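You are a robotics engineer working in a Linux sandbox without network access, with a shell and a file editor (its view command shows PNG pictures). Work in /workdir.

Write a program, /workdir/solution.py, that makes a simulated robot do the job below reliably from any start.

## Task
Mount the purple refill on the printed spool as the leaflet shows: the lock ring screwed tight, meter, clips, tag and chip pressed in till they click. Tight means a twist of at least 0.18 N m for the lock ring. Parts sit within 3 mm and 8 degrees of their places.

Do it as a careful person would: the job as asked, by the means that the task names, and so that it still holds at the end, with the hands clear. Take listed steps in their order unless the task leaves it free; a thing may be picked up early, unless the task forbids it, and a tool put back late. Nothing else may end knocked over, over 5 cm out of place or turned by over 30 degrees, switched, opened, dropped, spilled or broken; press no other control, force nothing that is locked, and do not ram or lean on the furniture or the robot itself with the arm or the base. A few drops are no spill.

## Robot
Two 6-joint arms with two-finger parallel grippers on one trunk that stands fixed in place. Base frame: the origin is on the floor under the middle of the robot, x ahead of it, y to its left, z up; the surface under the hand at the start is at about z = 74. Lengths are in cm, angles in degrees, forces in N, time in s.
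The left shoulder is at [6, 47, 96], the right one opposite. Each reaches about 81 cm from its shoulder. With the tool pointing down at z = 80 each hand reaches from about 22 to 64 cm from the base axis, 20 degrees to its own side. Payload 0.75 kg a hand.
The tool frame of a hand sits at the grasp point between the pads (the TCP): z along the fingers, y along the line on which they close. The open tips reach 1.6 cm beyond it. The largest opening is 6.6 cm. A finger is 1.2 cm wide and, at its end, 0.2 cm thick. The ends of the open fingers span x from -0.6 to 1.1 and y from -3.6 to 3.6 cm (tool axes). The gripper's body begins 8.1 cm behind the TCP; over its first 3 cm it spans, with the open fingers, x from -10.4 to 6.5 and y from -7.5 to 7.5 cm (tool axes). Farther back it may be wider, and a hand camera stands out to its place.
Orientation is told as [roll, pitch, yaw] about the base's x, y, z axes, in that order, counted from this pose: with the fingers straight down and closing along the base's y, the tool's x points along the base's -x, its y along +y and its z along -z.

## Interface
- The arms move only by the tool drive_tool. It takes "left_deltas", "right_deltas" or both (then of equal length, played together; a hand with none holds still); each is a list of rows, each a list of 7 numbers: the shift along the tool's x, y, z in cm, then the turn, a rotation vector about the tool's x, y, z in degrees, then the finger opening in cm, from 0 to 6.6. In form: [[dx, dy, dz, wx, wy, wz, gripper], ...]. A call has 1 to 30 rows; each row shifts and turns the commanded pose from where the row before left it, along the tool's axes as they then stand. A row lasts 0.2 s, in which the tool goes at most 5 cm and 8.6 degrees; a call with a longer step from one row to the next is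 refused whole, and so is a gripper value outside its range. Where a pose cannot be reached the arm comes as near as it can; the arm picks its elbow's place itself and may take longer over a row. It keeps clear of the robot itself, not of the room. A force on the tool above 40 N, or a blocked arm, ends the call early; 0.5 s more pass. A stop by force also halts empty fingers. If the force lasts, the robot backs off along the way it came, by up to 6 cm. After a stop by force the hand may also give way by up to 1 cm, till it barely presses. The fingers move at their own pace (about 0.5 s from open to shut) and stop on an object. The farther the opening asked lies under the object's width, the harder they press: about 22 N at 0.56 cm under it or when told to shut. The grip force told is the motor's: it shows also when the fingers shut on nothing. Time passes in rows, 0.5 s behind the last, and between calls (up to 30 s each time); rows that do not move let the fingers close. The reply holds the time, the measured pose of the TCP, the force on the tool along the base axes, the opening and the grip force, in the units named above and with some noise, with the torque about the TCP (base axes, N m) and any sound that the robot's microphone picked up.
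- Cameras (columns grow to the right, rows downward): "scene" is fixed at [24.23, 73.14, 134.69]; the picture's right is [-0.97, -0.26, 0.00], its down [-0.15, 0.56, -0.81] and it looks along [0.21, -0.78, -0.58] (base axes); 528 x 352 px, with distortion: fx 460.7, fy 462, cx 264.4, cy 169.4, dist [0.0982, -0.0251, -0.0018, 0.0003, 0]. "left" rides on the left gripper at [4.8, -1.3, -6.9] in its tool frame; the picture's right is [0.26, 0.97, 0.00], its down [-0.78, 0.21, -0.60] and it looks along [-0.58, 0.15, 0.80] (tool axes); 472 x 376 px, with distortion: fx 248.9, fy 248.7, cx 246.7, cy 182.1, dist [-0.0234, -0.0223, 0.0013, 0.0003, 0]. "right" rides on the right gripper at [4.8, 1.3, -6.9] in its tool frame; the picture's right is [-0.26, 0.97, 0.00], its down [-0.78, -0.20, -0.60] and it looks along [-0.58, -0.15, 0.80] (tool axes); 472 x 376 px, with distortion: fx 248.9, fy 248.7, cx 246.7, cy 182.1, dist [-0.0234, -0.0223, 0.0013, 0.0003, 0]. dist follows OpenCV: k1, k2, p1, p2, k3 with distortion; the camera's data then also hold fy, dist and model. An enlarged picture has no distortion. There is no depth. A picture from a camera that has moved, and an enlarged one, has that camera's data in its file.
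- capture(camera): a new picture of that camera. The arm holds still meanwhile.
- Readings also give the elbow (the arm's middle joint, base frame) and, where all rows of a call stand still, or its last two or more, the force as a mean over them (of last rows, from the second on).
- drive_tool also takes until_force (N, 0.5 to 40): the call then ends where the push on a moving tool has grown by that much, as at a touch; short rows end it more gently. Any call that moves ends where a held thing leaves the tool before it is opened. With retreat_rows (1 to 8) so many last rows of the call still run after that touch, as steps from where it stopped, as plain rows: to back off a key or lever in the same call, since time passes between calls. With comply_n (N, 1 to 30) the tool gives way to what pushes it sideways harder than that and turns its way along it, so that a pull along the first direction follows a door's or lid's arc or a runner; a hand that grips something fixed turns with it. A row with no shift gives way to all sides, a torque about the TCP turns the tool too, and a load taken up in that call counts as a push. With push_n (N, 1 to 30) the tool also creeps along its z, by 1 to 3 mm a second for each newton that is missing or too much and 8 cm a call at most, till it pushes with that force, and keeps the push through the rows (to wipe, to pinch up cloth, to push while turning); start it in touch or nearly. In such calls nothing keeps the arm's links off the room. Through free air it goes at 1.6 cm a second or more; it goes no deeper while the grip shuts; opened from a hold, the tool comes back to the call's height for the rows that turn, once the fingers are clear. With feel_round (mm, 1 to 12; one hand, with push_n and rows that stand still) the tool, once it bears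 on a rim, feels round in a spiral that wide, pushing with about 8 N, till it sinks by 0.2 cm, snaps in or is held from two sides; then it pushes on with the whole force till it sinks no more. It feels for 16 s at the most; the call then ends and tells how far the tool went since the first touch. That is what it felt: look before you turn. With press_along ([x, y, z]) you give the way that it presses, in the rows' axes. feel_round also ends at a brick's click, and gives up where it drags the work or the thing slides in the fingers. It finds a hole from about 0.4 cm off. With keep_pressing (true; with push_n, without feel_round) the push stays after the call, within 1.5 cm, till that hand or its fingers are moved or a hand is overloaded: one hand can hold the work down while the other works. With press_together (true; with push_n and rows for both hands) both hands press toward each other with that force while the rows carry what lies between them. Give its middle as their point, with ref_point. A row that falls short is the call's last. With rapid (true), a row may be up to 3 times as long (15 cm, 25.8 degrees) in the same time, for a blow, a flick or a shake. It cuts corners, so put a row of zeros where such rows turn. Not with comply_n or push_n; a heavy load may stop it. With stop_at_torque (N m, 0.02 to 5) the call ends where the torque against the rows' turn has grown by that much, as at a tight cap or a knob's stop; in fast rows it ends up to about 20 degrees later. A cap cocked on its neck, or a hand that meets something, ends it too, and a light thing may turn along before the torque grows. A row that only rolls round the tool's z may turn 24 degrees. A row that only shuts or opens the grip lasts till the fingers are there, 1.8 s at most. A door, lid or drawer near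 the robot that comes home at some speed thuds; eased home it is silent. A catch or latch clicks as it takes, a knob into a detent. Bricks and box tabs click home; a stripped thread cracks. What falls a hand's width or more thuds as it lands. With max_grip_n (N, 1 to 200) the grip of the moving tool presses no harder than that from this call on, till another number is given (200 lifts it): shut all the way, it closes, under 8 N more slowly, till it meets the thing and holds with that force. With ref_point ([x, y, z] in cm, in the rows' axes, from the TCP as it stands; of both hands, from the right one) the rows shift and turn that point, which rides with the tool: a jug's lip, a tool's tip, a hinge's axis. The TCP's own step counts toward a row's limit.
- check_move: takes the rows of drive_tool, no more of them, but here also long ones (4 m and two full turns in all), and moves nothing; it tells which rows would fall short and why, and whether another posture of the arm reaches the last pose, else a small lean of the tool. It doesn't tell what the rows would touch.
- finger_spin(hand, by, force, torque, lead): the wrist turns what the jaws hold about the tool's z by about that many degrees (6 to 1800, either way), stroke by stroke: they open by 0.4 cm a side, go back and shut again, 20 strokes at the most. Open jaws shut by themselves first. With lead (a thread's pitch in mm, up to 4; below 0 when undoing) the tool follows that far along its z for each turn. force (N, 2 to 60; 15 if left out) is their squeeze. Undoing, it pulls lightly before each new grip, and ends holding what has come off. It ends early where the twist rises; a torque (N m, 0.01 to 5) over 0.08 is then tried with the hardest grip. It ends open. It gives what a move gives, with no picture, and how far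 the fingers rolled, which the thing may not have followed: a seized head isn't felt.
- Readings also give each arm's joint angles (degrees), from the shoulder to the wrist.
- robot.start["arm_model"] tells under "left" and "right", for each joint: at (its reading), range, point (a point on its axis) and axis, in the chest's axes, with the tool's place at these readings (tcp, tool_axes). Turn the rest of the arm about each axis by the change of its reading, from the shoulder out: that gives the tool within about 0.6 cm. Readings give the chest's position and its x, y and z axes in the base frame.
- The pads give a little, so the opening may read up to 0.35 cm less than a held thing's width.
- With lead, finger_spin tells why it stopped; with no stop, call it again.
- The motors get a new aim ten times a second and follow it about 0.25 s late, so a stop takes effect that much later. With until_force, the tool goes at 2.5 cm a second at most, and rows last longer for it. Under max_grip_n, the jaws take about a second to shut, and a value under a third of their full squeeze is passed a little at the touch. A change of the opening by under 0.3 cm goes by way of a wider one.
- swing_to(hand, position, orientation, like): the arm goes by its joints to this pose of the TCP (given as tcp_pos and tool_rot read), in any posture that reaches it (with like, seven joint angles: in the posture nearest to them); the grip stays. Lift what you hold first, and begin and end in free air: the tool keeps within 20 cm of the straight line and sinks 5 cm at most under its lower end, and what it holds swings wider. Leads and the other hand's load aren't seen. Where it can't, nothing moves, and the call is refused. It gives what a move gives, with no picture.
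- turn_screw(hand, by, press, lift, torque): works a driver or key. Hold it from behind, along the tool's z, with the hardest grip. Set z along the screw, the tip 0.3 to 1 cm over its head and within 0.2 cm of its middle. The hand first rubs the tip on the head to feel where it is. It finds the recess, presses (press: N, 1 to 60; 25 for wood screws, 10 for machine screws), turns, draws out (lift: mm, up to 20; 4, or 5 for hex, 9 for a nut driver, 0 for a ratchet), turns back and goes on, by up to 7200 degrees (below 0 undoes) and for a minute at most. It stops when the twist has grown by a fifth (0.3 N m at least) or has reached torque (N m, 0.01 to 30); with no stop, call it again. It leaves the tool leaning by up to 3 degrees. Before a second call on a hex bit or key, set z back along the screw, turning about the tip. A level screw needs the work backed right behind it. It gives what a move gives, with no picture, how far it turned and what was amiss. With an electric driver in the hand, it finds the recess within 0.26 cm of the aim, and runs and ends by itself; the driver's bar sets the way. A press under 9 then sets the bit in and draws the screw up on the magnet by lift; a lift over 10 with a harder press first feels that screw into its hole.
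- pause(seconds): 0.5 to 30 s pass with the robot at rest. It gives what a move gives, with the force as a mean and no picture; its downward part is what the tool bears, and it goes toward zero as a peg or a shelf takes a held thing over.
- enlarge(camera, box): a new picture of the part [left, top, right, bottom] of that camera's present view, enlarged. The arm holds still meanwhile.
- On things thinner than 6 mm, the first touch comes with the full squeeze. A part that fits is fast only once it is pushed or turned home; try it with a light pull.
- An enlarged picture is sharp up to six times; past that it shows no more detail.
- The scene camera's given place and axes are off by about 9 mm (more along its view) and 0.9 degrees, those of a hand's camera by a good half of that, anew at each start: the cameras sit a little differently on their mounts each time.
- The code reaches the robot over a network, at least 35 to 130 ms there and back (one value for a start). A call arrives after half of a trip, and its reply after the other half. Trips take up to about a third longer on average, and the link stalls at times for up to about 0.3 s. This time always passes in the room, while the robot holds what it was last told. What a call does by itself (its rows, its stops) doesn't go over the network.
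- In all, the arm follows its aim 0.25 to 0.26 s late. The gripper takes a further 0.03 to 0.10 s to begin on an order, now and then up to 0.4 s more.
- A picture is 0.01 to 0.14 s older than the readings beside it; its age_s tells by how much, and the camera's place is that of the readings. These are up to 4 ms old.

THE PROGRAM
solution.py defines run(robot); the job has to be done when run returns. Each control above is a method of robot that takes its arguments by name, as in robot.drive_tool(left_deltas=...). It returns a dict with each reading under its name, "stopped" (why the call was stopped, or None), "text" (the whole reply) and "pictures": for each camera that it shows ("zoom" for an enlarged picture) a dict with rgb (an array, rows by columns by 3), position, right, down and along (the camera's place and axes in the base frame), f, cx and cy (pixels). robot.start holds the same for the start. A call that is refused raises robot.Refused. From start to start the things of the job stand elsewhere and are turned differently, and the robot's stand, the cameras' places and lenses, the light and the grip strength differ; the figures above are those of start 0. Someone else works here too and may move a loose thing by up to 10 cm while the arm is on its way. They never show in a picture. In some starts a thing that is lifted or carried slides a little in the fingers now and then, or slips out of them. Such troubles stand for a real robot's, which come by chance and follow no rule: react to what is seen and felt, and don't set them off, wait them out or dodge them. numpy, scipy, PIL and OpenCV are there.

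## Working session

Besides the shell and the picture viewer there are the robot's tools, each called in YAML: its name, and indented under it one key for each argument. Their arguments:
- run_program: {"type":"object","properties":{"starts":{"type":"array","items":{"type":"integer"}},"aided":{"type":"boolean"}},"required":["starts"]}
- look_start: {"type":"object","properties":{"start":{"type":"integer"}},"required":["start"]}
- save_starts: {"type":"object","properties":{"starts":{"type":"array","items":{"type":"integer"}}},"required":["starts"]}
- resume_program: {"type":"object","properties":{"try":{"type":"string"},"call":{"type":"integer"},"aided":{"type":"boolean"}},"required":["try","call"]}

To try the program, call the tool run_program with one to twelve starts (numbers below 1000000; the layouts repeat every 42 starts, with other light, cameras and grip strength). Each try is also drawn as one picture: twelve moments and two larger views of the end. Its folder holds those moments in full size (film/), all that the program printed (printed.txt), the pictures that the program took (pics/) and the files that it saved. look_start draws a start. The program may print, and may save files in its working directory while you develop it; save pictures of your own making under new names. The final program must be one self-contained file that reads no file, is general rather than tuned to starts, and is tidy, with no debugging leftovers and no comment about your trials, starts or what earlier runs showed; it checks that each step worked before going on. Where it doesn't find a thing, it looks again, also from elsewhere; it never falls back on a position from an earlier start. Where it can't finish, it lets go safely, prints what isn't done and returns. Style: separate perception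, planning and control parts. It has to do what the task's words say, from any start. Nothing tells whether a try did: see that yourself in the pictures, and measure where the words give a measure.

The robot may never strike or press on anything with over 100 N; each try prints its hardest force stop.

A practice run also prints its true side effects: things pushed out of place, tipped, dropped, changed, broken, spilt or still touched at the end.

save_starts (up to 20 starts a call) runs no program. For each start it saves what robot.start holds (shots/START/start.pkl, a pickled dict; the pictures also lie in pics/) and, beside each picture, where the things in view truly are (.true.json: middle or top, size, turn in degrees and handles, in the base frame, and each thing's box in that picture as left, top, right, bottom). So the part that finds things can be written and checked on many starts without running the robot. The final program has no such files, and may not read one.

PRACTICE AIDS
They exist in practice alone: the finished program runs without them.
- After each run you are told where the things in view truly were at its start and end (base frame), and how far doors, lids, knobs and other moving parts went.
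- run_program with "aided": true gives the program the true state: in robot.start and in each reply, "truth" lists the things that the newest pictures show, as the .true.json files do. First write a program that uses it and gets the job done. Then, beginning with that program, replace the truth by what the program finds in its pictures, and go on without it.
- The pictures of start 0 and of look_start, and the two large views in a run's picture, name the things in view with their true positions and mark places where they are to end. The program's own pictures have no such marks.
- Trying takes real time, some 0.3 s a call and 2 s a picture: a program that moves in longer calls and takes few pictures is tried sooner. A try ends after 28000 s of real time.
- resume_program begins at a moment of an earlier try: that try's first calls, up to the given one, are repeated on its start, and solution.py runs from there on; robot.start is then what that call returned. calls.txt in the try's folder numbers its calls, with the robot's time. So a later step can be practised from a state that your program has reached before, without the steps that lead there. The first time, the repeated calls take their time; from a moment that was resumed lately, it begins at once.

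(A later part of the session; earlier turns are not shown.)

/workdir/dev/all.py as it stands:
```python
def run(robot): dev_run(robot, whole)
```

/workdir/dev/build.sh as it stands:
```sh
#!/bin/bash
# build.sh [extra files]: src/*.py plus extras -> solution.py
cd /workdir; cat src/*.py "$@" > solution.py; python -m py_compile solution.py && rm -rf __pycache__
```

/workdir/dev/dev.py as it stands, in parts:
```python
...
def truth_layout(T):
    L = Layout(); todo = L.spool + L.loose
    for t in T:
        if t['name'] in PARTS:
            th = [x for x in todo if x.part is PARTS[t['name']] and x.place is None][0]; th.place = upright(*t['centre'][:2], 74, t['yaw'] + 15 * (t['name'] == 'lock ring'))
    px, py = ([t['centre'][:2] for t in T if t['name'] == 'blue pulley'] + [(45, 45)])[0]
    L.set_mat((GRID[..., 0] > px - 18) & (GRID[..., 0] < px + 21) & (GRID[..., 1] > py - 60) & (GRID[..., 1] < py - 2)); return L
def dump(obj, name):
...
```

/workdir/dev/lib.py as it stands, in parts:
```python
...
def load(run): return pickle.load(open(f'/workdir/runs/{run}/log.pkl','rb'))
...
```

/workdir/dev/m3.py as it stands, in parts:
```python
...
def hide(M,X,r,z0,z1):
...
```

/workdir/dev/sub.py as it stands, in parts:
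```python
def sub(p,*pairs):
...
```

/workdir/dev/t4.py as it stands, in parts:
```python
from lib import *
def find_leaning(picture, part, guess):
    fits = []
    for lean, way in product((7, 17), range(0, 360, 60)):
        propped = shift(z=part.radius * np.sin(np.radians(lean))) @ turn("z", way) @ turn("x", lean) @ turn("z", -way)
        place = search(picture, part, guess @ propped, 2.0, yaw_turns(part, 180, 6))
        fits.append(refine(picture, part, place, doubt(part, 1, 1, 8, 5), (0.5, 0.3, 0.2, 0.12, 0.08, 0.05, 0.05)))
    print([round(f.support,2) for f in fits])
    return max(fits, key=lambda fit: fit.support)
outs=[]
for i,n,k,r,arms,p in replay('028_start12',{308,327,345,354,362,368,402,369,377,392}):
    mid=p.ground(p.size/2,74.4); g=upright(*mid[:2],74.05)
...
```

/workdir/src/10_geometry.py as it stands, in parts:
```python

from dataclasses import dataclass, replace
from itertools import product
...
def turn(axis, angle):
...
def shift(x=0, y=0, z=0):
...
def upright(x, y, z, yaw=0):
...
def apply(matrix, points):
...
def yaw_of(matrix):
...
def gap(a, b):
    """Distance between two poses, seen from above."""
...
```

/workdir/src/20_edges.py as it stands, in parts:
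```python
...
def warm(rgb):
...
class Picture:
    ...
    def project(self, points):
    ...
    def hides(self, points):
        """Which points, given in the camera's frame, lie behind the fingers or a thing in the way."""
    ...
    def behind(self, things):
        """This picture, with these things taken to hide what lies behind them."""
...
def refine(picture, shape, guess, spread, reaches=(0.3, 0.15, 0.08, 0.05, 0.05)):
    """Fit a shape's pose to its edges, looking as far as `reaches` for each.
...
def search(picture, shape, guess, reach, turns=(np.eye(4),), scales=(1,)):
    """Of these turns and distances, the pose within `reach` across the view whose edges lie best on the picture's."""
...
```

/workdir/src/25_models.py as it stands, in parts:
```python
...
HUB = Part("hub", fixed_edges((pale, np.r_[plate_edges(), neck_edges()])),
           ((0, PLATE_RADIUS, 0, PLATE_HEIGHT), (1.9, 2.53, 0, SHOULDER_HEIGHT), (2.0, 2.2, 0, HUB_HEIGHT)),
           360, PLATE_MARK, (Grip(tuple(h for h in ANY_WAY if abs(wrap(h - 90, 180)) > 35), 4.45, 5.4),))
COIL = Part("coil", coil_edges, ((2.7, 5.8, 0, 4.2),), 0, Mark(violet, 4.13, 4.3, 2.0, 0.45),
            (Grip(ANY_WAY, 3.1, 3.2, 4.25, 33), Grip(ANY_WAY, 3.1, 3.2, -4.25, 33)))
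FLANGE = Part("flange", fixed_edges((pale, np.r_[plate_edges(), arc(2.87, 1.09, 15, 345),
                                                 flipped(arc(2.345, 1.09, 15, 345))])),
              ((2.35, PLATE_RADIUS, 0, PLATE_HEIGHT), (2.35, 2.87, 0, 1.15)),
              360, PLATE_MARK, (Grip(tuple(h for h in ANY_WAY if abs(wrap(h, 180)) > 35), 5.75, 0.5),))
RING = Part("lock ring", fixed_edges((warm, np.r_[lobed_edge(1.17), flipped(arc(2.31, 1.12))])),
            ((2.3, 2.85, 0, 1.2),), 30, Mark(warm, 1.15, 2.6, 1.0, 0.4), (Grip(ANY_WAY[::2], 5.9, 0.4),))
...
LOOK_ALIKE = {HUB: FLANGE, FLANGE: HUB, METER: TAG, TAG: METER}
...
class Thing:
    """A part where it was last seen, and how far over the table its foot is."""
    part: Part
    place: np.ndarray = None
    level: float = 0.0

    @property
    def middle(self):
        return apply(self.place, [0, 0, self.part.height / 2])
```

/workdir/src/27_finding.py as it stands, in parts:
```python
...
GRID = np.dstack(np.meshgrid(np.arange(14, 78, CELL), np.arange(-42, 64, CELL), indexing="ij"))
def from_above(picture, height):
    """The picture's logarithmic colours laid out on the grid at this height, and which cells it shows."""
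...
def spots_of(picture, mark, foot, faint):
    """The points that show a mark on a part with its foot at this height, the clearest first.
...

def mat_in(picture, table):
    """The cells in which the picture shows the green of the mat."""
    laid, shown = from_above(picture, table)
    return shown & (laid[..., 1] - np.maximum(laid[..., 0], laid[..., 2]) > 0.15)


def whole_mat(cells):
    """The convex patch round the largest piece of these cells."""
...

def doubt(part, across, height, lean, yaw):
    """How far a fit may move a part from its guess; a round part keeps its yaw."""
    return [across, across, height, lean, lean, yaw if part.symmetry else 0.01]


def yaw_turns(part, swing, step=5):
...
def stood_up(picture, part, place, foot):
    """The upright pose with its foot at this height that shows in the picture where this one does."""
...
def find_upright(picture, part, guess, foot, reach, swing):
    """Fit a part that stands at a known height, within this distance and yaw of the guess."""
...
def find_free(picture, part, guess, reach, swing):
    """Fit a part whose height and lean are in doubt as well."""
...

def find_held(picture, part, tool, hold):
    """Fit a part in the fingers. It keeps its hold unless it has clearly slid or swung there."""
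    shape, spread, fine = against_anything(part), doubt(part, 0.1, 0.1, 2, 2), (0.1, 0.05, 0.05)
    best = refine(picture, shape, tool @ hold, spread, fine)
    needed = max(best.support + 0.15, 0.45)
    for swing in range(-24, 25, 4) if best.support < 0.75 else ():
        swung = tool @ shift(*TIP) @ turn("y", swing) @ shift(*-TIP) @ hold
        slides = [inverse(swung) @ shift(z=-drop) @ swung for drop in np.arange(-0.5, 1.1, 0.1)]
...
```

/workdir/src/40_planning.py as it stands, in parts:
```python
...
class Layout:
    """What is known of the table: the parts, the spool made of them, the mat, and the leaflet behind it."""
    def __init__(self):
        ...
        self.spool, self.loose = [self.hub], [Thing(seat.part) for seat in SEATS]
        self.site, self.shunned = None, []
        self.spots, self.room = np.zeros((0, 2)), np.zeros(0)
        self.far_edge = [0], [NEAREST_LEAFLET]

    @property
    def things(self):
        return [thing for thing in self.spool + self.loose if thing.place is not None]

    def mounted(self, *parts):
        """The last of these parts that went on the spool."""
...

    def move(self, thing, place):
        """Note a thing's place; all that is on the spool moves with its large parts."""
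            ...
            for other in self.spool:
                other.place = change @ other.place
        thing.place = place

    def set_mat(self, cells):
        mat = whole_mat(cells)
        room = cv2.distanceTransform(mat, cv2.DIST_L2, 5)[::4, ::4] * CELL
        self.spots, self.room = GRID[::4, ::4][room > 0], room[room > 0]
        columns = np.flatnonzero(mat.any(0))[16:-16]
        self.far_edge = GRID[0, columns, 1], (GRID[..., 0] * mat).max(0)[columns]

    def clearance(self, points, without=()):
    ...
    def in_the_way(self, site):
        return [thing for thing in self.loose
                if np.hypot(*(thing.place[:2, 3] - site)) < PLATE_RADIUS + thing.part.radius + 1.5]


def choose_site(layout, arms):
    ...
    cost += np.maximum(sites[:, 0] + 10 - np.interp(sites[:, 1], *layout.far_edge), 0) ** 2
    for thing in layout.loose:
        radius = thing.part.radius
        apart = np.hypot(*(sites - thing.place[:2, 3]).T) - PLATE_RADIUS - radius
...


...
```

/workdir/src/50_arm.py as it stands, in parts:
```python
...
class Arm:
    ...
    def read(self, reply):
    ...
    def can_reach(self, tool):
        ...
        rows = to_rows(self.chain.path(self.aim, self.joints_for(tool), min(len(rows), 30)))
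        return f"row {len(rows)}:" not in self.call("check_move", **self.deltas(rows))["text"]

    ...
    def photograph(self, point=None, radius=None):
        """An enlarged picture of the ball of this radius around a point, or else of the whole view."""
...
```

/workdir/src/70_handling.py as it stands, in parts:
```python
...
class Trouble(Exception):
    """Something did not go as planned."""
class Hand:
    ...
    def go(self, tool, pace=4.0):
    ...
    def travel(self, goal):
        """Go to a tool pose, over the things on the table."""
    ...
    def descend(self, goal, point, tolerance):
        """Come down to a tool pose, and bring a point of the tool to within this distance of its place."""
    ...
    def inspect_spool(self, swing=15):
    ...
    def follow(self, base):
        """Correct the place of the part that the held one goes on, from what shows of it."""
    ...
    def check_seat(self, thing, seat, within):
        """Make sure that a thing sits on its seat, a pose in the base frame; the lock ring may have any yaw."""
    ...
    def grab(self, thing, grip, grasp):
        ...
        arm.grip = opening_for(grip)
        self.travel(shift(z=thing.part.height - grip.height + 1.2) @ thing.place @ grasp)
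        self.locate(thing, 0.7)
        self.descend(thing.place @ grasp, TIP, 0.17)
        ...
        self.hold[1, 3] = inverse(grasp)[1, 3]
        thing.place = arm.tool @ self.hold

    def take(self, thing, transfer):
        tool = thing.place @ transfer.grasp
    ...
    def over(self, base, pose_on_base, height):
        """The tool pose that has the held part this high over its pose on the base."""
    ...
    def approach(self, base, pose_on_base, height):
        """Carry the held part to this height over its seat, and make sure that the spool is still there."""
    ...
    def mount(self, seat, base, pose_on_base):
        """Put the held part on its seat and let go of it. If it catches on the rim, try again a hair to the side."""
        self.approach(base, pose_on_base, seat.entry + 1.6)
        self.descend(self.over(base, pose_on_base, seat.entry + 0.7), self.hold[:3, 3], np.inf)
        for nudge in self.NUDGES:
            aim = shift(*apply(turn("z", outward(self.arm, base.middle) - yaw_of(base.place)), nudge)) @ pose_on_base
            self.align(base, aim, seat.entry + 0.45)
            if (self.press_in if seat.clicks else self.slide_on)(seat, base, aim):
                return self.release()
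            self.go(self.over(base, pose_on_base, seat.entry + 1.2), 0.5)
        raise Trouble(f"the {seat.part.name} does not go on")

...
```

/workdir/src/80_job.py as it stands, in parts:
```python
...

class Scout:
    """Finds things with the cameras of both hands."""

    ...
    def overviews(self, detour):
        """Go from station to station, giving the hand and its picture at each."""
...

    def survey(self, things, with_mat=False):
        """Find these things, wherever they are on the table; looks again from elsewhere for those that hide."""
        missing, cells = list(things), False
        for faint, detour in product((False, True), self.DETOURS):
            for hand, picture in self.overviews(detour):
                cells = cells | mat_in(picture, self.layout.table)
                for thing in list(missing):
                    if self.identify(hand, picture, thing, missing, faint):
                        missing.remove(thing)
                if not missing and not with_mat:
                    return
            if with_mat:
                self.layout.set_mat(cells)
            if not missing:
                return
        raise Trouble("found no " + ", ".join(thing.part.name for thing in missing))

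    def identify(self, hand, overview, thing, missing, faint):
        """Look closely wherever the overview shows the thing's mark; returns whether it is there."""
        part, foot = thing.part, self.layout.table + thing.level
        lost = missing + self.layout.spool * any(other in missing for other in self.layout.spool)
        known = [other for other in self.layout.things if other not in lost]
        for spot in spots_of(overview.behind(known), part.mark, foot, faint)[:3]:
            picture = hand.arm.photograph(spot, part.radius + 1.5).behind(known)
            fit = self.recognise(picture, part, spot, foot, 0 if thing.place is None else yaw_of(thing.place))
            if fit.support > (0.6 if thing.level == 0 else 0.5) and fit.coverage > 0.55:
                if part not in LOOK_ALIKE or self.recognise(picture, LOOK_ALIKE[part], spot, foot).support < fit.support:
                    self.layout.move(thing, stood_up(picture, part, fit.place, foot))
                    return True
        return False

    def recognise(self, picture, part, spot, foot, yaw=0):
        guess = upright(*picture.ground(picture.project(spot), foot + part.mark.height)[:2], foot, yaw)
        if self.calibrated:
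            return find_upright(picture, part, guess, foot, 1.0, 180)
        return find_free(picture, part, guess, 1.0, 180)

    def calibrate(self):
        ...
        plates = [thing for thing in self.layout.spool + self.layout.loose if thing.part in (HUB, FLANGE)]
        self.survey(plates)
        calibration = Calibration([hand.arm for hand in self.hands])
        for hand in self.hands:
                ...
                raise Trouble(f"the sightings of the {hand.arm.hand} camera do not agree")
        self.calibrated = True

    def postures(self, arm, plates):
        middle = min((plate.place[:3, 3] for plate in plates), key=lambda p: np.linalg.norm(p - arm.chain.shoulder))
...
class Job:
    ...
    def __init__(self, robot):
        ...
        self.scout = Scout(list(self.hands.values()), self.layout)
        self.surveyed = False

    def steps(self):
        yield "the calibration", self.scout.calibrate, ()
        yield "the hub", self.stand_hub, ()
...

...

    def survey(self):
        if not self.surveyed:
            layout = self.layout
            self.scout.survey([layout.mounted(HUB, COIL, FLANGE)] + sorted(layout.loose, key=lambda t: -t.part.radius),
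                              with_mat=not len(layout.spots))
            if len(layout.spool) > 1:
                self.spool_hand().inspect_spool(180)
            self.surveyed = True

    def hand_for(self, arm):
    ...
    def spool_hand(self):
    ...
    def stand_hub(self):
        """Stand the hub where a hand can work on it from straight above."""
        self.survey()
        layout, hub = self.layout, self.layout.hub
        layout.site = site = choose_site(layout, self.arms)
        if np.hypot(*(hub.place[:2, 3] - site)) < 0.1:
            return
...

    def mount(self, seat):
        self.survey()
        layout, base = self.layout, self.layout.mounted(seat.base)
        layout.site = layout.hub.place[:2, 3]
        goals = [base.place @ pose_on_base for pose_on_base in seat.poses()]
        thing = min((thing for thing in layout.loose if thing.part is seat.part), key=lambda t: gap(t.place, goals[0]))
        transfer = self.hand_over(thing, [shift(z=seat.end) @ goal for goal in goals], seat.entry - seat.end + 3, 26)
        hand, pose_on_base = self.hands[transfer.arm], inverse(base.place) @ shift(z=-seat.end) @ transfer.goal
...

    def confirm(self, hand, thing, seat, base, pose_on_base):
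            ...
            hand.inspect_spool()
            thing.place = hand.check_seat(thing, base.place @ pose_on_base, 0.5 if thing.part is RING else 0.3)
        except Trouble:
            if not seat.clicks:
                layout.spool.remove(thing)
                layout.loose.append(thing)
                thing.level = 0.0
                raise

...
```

View /tmp/m.png

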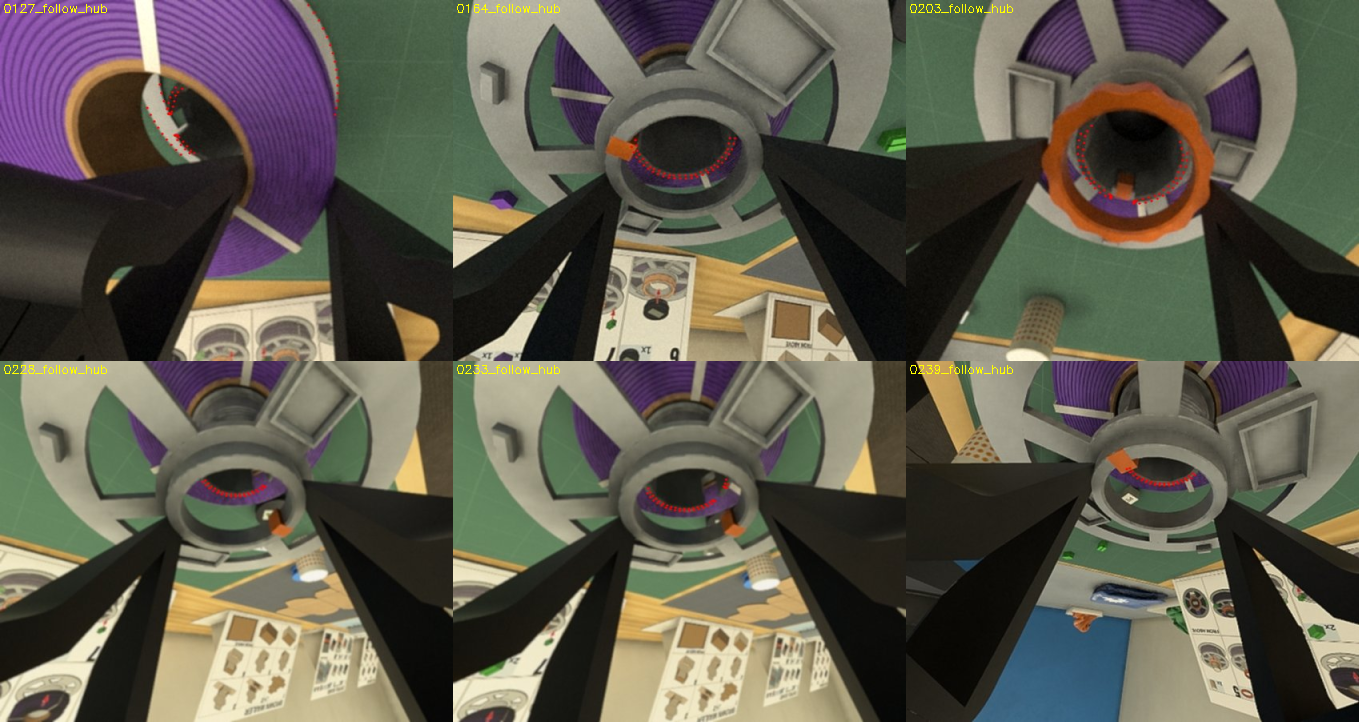

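```bash
cd /workdir/dev && cat sub.py && cat > e1.py <<'E'
from sub import sub
sub('27_finding.py',
'''def mat_in(picture, table):
    """The cells in which the picture shows the green of the mat."""
    laid, shown = from_above(picture, table)
    return shown & (laid[..., 1] - np.maximum(laid[..., 0], laid[..., 2]) > 0.15)
''','''def ground_in(picture, table):
    """The cells in which the picture shows the green of the mat, and those in which it shows bare wood."""
    laid, shown = from_above(picture, table)
    return shown & [laid[..., 1] - np.maximum(laid[..., 0], laid[..., 2]) > 0.15, warm(laid) > 0.6]
''',
'''def doubt(part,''','''def free_depth(mat, wood):
    """For each y along the mat, the x up to which the table behind it is bare."""
    bare = cv2.morphologyEx(mat | wood, cv2.MORPH_CLOSE, np.ones((5, 5))) | np.maximum.accumulate(mat[::-1])[::-1]
    columns = np.flatnonzero(mat.any(0))[16:-16]
    depth = (GRID[..., 0] * np.cumprod(bare, 0)).max(0)[columns]
    return GRID[0, columns, 1], cv2.erode(depth, np.ones((21, 1))).ravel() - 0.5


def doubt(part,''',
'''def find_held(''','''def find_leaning(picture, part, guess):
    """Fit a part that has fallen near the guess and is propped up on something."""
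    fits, spread, reaches = [], doubt(part, 1, 1, 8, 5), (0.5, 0.3, 0.2, 0.12, 0.08, 0.05, 0.05)
    for lean, side in product((7, 17), range(0, 360, 60)):
        propped = shift(z=part.radius * np.sin(np.radians(lean))) @ turn("z", side) @ turn("x", lean) @ turn("z", -side)
        fits.append(refine(picture, part, search(picture, part, guess @ propped, 2.0, yaw_turns(part, 180)), spread, reaches))
    return find_free(picture, part, max(fits, key=lambda fit: fit.support).place, 0.5, 180)


def find_held(''')
sub('40_planning.py',
'''        self.site, self.shunned = None, []
''','''        self.site, self.shunned, self.in_doubt = None, [], []
''',
'''    def set_mat(self, cells):
        mat = whole_mat(cells)
''','''    def set_ground(self, mat_cells, wood_cells):
        mat = whole_mat(mat_cells)
''',
'''        columns = np.flatnonzero(mat.any(0))[16:-16]
        self.far_edge = GRID[0, columns, 1], (GRID[..., 0] * mat).max(0)[columns]
''','''        self.far_edge = free_depth(mat, wood_cells)
''',
'''    def mounted(self, *parts):''','''    @property
    def lying(self):
        return [thing for thing in self.loose if thing.place is not None]

    def mounted(self, *parts):''',
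'''        return [thing for thing in self.loose
                if np.hypot''','''        return [thing for thing in self.lying
                if np.hypot''',
'''    for thing in layout.loose:
        radius''','''    for thing in layout.lying:
        radius''')
sub('70_handling.py',
'''        self.travel(shift(z=thing.part.height - grip.height + 1.2) @ thing.place @ grasp)
''','''        self.travel(thing.place @ shift(z=thing.part.height - grip.height + 1.2) @ grasp)
''',
'''        self.approach(base, pose_on_base, seat.entry + 1.6)
        self.descend(self.over(base, pose_on_base, seat.entry + 0.7), self.hold[:3, 3], np.inf)
        for nudge in self.NUDGES:
''','''        for nudge in self.NUDGES:
            self.approach(base, pose_on_base, seat.entry + 1.6)
            self.descend(self.over(base, pose_on_base, seat.entry + 0.7), self.hold[:3, 3], np.inf)
''',
'''            self.go(self.over(base, pose_on_base, seat.entry + 1.2), 0.5)
''','''            self.go(self.over(base, pose_on_base, seat.entry + 1.6), 0.5)
''')
E
grep -n "def " sub.py; sed -n 1,20p sub.py
```

```text
def sub(p,*pairs):
    s=open('/workdir/src/'+p).read()
    for a,b in zip(pairs[::2],pairs[1::2]):
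        assert s.count(a)==1,(p,a,s.count(a)); s=s.replace(a,b)
    open('/workdir/src/'+p,'w').write(s)
1:def sub(p,*pairs):
def sub(p,*pairs):
    s=open('/workdir/src/'+p).read()
    for a,b in zip(pairs[::2],pairs[1::2]):
        assert s.count(a)==1,(p,a,s.count(a)); s=s.replace(a,b)
    open('/workdir/src/'+p,'w').write(s)
```

```bash
cd /workdir/dev && sed -i "s/^'''        self.site, self.shunned = None, \[\]$/'''        self.site, self.shunned = None, []/" e1.py && python - <<'E'
s=open('e1.py').read()
s=s.replace("""'''        self.site, self.shunned = None, []
''','''        self.site, self.shunned, self.in_doubt = None, [], []
''',
""","")
open('e1.py','w').write(s)
E
python e1.py && cat > e2.py <<'E'
from sub import sub
sub('10_geometry.py','from dataclasses import','from collections import Counter\nfrom dataclasses import')
sub('25_models.py','''    """A part where it was last seen, and how far over the table its foot is."""
    part: Part
    place: np.ndarray = None
    level: float = 0.0
''','''    """A part where it was last seen, how far over the table its foot is, and whether it is surely still there."""
    part: Part
    place: np.ndarray = None
    level: float = 0.0
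    sure: bool = False
''')
sub('40_planning.py','''                other.place = change @ other.place
        thing.place = place
''','''                other.place, other.sure = change @ other.place, True
        thing.place, thing.sure = place, True

    def doubt_all(self):
        for thing in self.things:
            thing.sure = False
''')
sub('80_job.py',
'''    def survey(self, things, with_mat=False):
        """Find these things, wherever they are on the table; looks again from elsewhere for those that hide."""
        missing, cells = list(things), False
        for faint, detour in product((False, True), self.DETOURS):
            for hand, picture in self.overviews(detour):
                cells = cells | mat_in(picture, self.layout.table)
                for thing in list(missing):
                    if self.identify(hand, picture, thing, missing, faint):
                        missing.remove(thing)
                if not missing and not with_mat:
                    return
            if with_mat:
                self.layout.set_mat(cells)
            if not missing:
                return
        raise Trouble("found no " + ", ".join(thing.part.name for thing in missing))

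    def identify(self, hand, overview, thing, missing, faint):
        """Look closely wherever the overview shows the thing's mark; returns whether it is there."""
        part, foot = thing.part, self.layout.table + thing.level
        lost = missing + self.layout.spool * any(other in missing for other in self.layout.spool)
        known = [other for other in self.layout.things if other not in lost]
        for spot in spots_of(overview.behind(known), part.mark, foot, faint)[:3]:
            picture = hand.arm.photograph(spot, part.radius + 1.5).behind(known)
            fit = self.recognise(picture, part, spot, foot, 0 if thing.place is None else yaw_of(thing.place))
            if fit.support > (0.6 if thing.level == 0 else 0.5) and fit.coverage > 0.55:
                if part not in LOOK_ALIKE or self.recognise(picture, LOOK_ALIKE[part], spot, foot).support < fit.support:
                    self.layout.move(thing, stood_up(picture, part, fit.place, foot))
                    return True
        return False

    def recognise(self, picture, part, spot, foot, yaw=0):
        guess = upright(*picture.ground(picture.project(spot), foot + part.mark.height)[:2], foot, yaw)
        if self.calibrated:
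            return find_upright(picture, part, guess, foot, 1.0, 180)
        return find_free(picture, part, guess, 1.0, 180)
''','''    def survey(self, things, wanted):
        """Look over the table for those things that are in doubt; again and from elsewhere while a wanted part hides."""
        ground, with_ground = False, self.calibrated and not len(self.layout.spots)
        for faint, detour in product((False, True), self.DETOURS):
            if not Counter(wanted) - Counter(thing.part for thing in things if thing.sure):
                return
            for hand, picture in self.overviews(detour):
                ground = ground | ground_in(picture, self.layout.table)
                for thing in things:
                    if not thing.sure:
                        self.identify(hand, picture, thing, faint)
                if all(thing.sure for thing in things) and not with_ground:
                    return
            if with_ground:
                self.layout.set_ground(*ground)

    def identify(self, hand, overview, thing, faint):
        """Look closely wherever the overview shows the thing's mark, until it is found."""
        part, foot = thing.part, self.layout.table + thing.level
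        known = [other for other in self.layout.things if other.sure]
        for spot in spots_of(overview.behind(known), part.mark, foot, faint)[:3]:
            picture = hand.arm.photograph(spot, part.radius + 1.5).behind(known)
            guess = upright(*spot[:2], foot, 0 if thing.place is None else yaw_of(thing.place))
            fit = self.recognise(picture, part, guess, thing.fell)
            if fit.support > (0.6 if thing.level == 0 else 0.5) and fit.coverage > 0.55:
                if part not in LOOK_ALIKE or self.recognise(picture, LOOK_ALIKE[part], guess, False).support < fit.support:
                    return self.layout.move(thing, fit.place)

    def recognise(self, picture, part, guess, may_lean):
        foot = guess[2, 3]
        if self.calibrated:
            fit = find_upright(picture, part, guess, foot, 1.0, 180)
        else:
            fit = find_free(picture, part, guess, 1.0, 180)
        if may_lean and fit.support < 0.6:
            return find_leaning(picture, part, guess)
        return replace(fit, place=stood_up(picture, part, fit.place, foot))
''',
'''        self.survey(plates)
''','''        self.survey(plates, [HUB, FLANGE])
        require(plates, HUB, FLANGE)
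''',
'''        self.calibrated = True
''','''        self.calibrated = True
        self.layout.doubt_all()
''',
'''        self.surveyed = False

    def steps''','''
    def steps''',
'''                self.surveyed = False
''','''                self.layout.doubt_all()
''',
'''    def survey(self):
        if not self.surveyed:
            layout = self.layout
            self.scout.survey([layout.mounted(HUB, COIL, FLANGE)] + sorted(layout.loose, key=lambda t: -t.part.radius),
                              with_mat=not len(layout.spots))
            if len(layout.spool) > 1:
                self.spool_hand().inspect_spool(180)
            self.surveyed = True
''','''    def survey(self, *parts):
        """Make sure of where the spool is, and look for these loose parts if they are in doubt."""
        layout, top = self.layout, self.layout.mounted(HUB, COIL, FLANGE)
        was_sure = top.sure
        self.scout.survey([top, *sorted(layout.loose, key=lambda thing: -thing.part.radius)], [top.part, *parts])
        require([top], top.part)
        if not was_sure and top is not layout.hub:
            self.spool_hand().inspect_spool(180)
''',
'''        self.survey()
        layout, hub = self.layout, self.layout.hub
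''','''        layout, hub = self.layout, self.layout.hub
        self.survey(*(thing.part for thing in layout.loose))
''',
'''        self.survey()
        layout, base = self.layout, self.layout.mounted(seat.base)
''','''        layout, base = self.layout, self.layout.mounted(seat.base)
        self.survey(seat.part)
        require(layout.loose, seat.part)
''',
'''        thing = min((thing for thing in layout.loose if thing.part is seat.part), key=lambda t: gap(t.place, goals[0]))
''','''        found = [thing for thing in layout.loose if thing.part is seat.part and thing.sure]
        thing = min(found, key=lambda thing: gap(thing.place, goals[0]))
''',
'''            thing.place = hand.check_seat(thing, base.place @ pose_on_base, 0.5 if thing.part is RING else 0.3)
''','''            place = hand.check_seat(thing, base.place @ pose_on_base, 0.5 if thing.part is RING else 0.3)
            if thing.part is FLANGE:
                hand.follow(base)
            else:
                thing.place = place
''',
'''class Scout:''','''def require(things, *parts):
    for part in parts:
        if not any(thing.part is part and thing.sure for thing in things):
            raise Trouble(f"the {part.name} is nowhere to be seen")


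class Scout:''')
E
python e2.py; grep -n "fell" ../src/*.py
```

```text
../src/80_job.py:66:            fit = self.recognise(picture, part, guess, thing.fell)
```

```bash
cd /workdir/dev && cat > e3.py <<'E'
from sub import sub
sub('25_models.py','''    """A part where it was last seen, how far over the table its foot is, and whether it is surely still there."""
    part: Part
    place: np.ndarray = None
    level: float = 0.0
    sure: bool = False
''','''    part: Part
    place: np.ndarray = None     # where it was last seen
    level: float = 0.0           # how far over the table its foot is
    sure: bool = False           # whether it can be taken to be still there
    handled: bool = False        # whether it has been in the fingers, so that it may lie askew
''')
sub('80_job.py','guess, thing.fell)','guess, thing.handled and thing.level == 0)')
sub('70_handling.py','''        thing.place = arm.tool @ self.hold

''','''        thing.place, thing.handled = arm.tool @ self.hold, True

''')
E
python e3.py; cat > t6.py <<'E'
from lib import *
for f in sorted(glob.glob('/tmp/ov_*.pkl')):
    pics,leaf=pickle.load(open(f,'rb')); g=False
    for laid,shown in pics[:6]: g=g|(shown & [laid[..., 1] - np.maximum(laid[..., 0], laid[..., 2]) > 0.15, warm(laid) > 0.6])
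    L=Layout(); L.set_ground(*g); y,x=L.far_edge
    F=upright(*leaf['centre'],leaf['yaw']); c=apply(F,[[u,-9.65,0] for u in np.linspace(-21,21,8)])
    print(f[8:-4],'margin to the true foot',c[:,0]-np.interp(c[:,1],y,x),'x',x[::40])
E
python t6.py
```

```text
025_start0 margin to the true foot [0.36 0.63 0.65 0.68 0.7  0.72 0.74 0.77] x [72.25 71.5  70.5  69.75 69.  ]
025_start10 margin to the true foot [-1.19 -0.46  0.28  0.76  1.18  1.21  1.2   0.93] x [64.75 63.5  62.   62.   61.75]
025_start11 margin to the true foot [1.68 1.4  1.43 1.43 1.19 1.19 1.01 0.69] x [77.25 62.   64.5  66.25 68.5 ]
025_start13 margin to the true foot [0.51 0.98 1.05 1.08 1.1  1.12 1.14 1.17] x [77.25 66.   65.25 64.25 63.5 ]
025_start2 margin to the true foot [1.19 1.44 1.19 1.19 1.18 1.27 1.18 1.43] x [65.   63.   61.   58.75 56.5 ]
025_start3 margin to the true foot [1.27 1.17 1.08 1.22 1.12 1.27 1.92 0.57] x [73.25 66.5  69.5  72.   74.25]
025_start4 margin to the true foot [1.55 0.92 1.04 0.92 1.04 0.91 1.03 0.66] x [77.25 67.75 68.5  69.5  70.5 ]
025_start5 margin to the true foot [0.5  1.04 1.08 1.13 0.99 1.12 1.   1.29] x [69.25 67.5  65.75 63.75 62.75]
025_start6 margin to the true foot [1.26 1.58 1.64 1.46 1.52 1.33 1.4  1.21] x [65.75 65.   64.5  64.   63.5 ]
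025_start7 margin to the true foot [0.44 1.19 1.19 1.22 0.93 2.18 3.43 4.68] x [77.25 77.25 77.25 75.5  73.5 ]
025_start8 margin to the true foot [1.16 1.35 1.28 1.22 1.16 1.09 2.53 2.21] x [65.75 67.5  68.   68.25 68.75]
028_start12 margin to the true foot [0.9  0.97 0.78 0.84 1.   0.99 1.23 0.58] x [63.5  64.75 66.5  68.   69.5 ]
```

```bash
cd /workdir/dev && cat > t3.py <<'E'
from lib import *
import collections,re
C=collections.Counter()
for f in sorted(glob.glob('/workdir/runs/0*/log.pkl')):
    try: L=load(f.split('/')[-2])
    except Exception: continue
    for e in L:
        if e[0]=='check_move': C[re.sub(r'[\d.]+','N',e[2]['text'])[:330]+str(list(e[2]))]+=1
for k,v in C.most_common(6): print(v,k)
E
python t3.py; grep -h "!!" ../runs/02[4-8]*/notes.txt | sed 's/^#[0-9]* *//; s/[0-9.]\+/N/g' | cut -c1-200 | sort | uniq -c | sort -rn | head
```

```text
336 every row is in reach['stopped', 'text', 'every row is in reach', 'truth', 'pictures']
1 left hand would fall short: row N (row N: joint N at its end (N is at the shoulder); short by N cm and N degrees; no clear posture reaches the last pose from here)['stopped', 'text', 'left hand would fall short', 'truth', 'pictures']
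   1326 !! drive_tool ["left joints allow a turn about the tool's z of: [N, -N]"]
    164 !! drive_tool ["right joints allow a turn about the tool's z of: [N, -N]"]
     92 !! drive_tool ["left joints allow a turn about the tool's z of: [N, -N]", 'stops so far: N, the hardest at N N']
     45 !! drive_tool ["right joints allow a turn about the tool's z of: [N, -N]", 'stops so far: N, the hardest at N N']
     39 !! drive_tool ['heard: snap']
     12 !! drive_tool ['the right tool went since the first touch: [N, -N, -N]']
     10 !! drive_tool ["left joints allow a turn about the tool's z of: [N, -N]", 'heard: snap']
      6 !! drive_tool ['the right tool went since the first touch: [N, N, -N]']
      6 !! drive_tool ["left joints allow a turn about the tool's z of: [N, N]"]
      5 !! drive_tool ['the right tool went since the first touch: [-N, -N, -N]']
```

```bash
cd /workdir/dev && python - <<'E'
from sub import sub
sub('50_arm.py','''        return f"row {len(rows)}:" not in self''','''        return "fall short" not in self''')
sub('80_job.py','''                self.layout.doubt_all()
        return False''','''                self.layout.doubt_all()
        return False''')
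E
cd .. && dev/build.sh dev/dev.py dev/all.py && cd dev && python p1.py 2 4 | cut -c1-300
```

```text
Traceback (most recent call last):
  File "/workdir/dev/p1.py", line 33, in <module>
    L=truth_layout(json.load(open(f'/workdir/shots/{n}/pics/000_scene.true.json'))['things']); say=[]; t0=time.time()
  File "<string>", line 1847, in truth_layout
AttributeError: 'Layout' object has no attribute 'set_mat'
```

```bash
cd /workdir && python - <<'E'
s=open('dev/dev.py').read()
s=s.replace("L.set_mat((GRID[..., 0] > px - 18) & (GRID[..., 0] < px + 21) & (GRID[..., 1] > py - 60) & (GRID[..., 1] < py - 2)); return L","L.set_ground((GRID[..., 0] > px - 18) & (GRID[..., 0] < px + 21) & (GRID[..., 1] > py - 60) & (GRID[..., 1] < py - 2), GRID[..., 0] < px + 24); return L")
open('dev/dev.py','w').write(s)
E
dev/build.sh dev/dev.py dev/all.py && cd dev && python p1.py 2 4 | cut -c1-300
```

```text
2 site [36.  4.] d52 hub:L10 coil:L0 ange:R10 ring:L0 pod:R10 eter:L0 clip:L0 clip:L10 tag:R0>(24,-6) tag:L10 chip:R26>(33,-9) chip:L18 6s
4 site [37. 38.] d32 pod:L0>(36,24) hub:L10 coil:L0 ange:L40>(54,24) ange:L0 ring:L0 pod:L0 eter:L18 clip:L10 clip:R10>(33,3) clip:L0 tag:L0 chip:L0 7s
```

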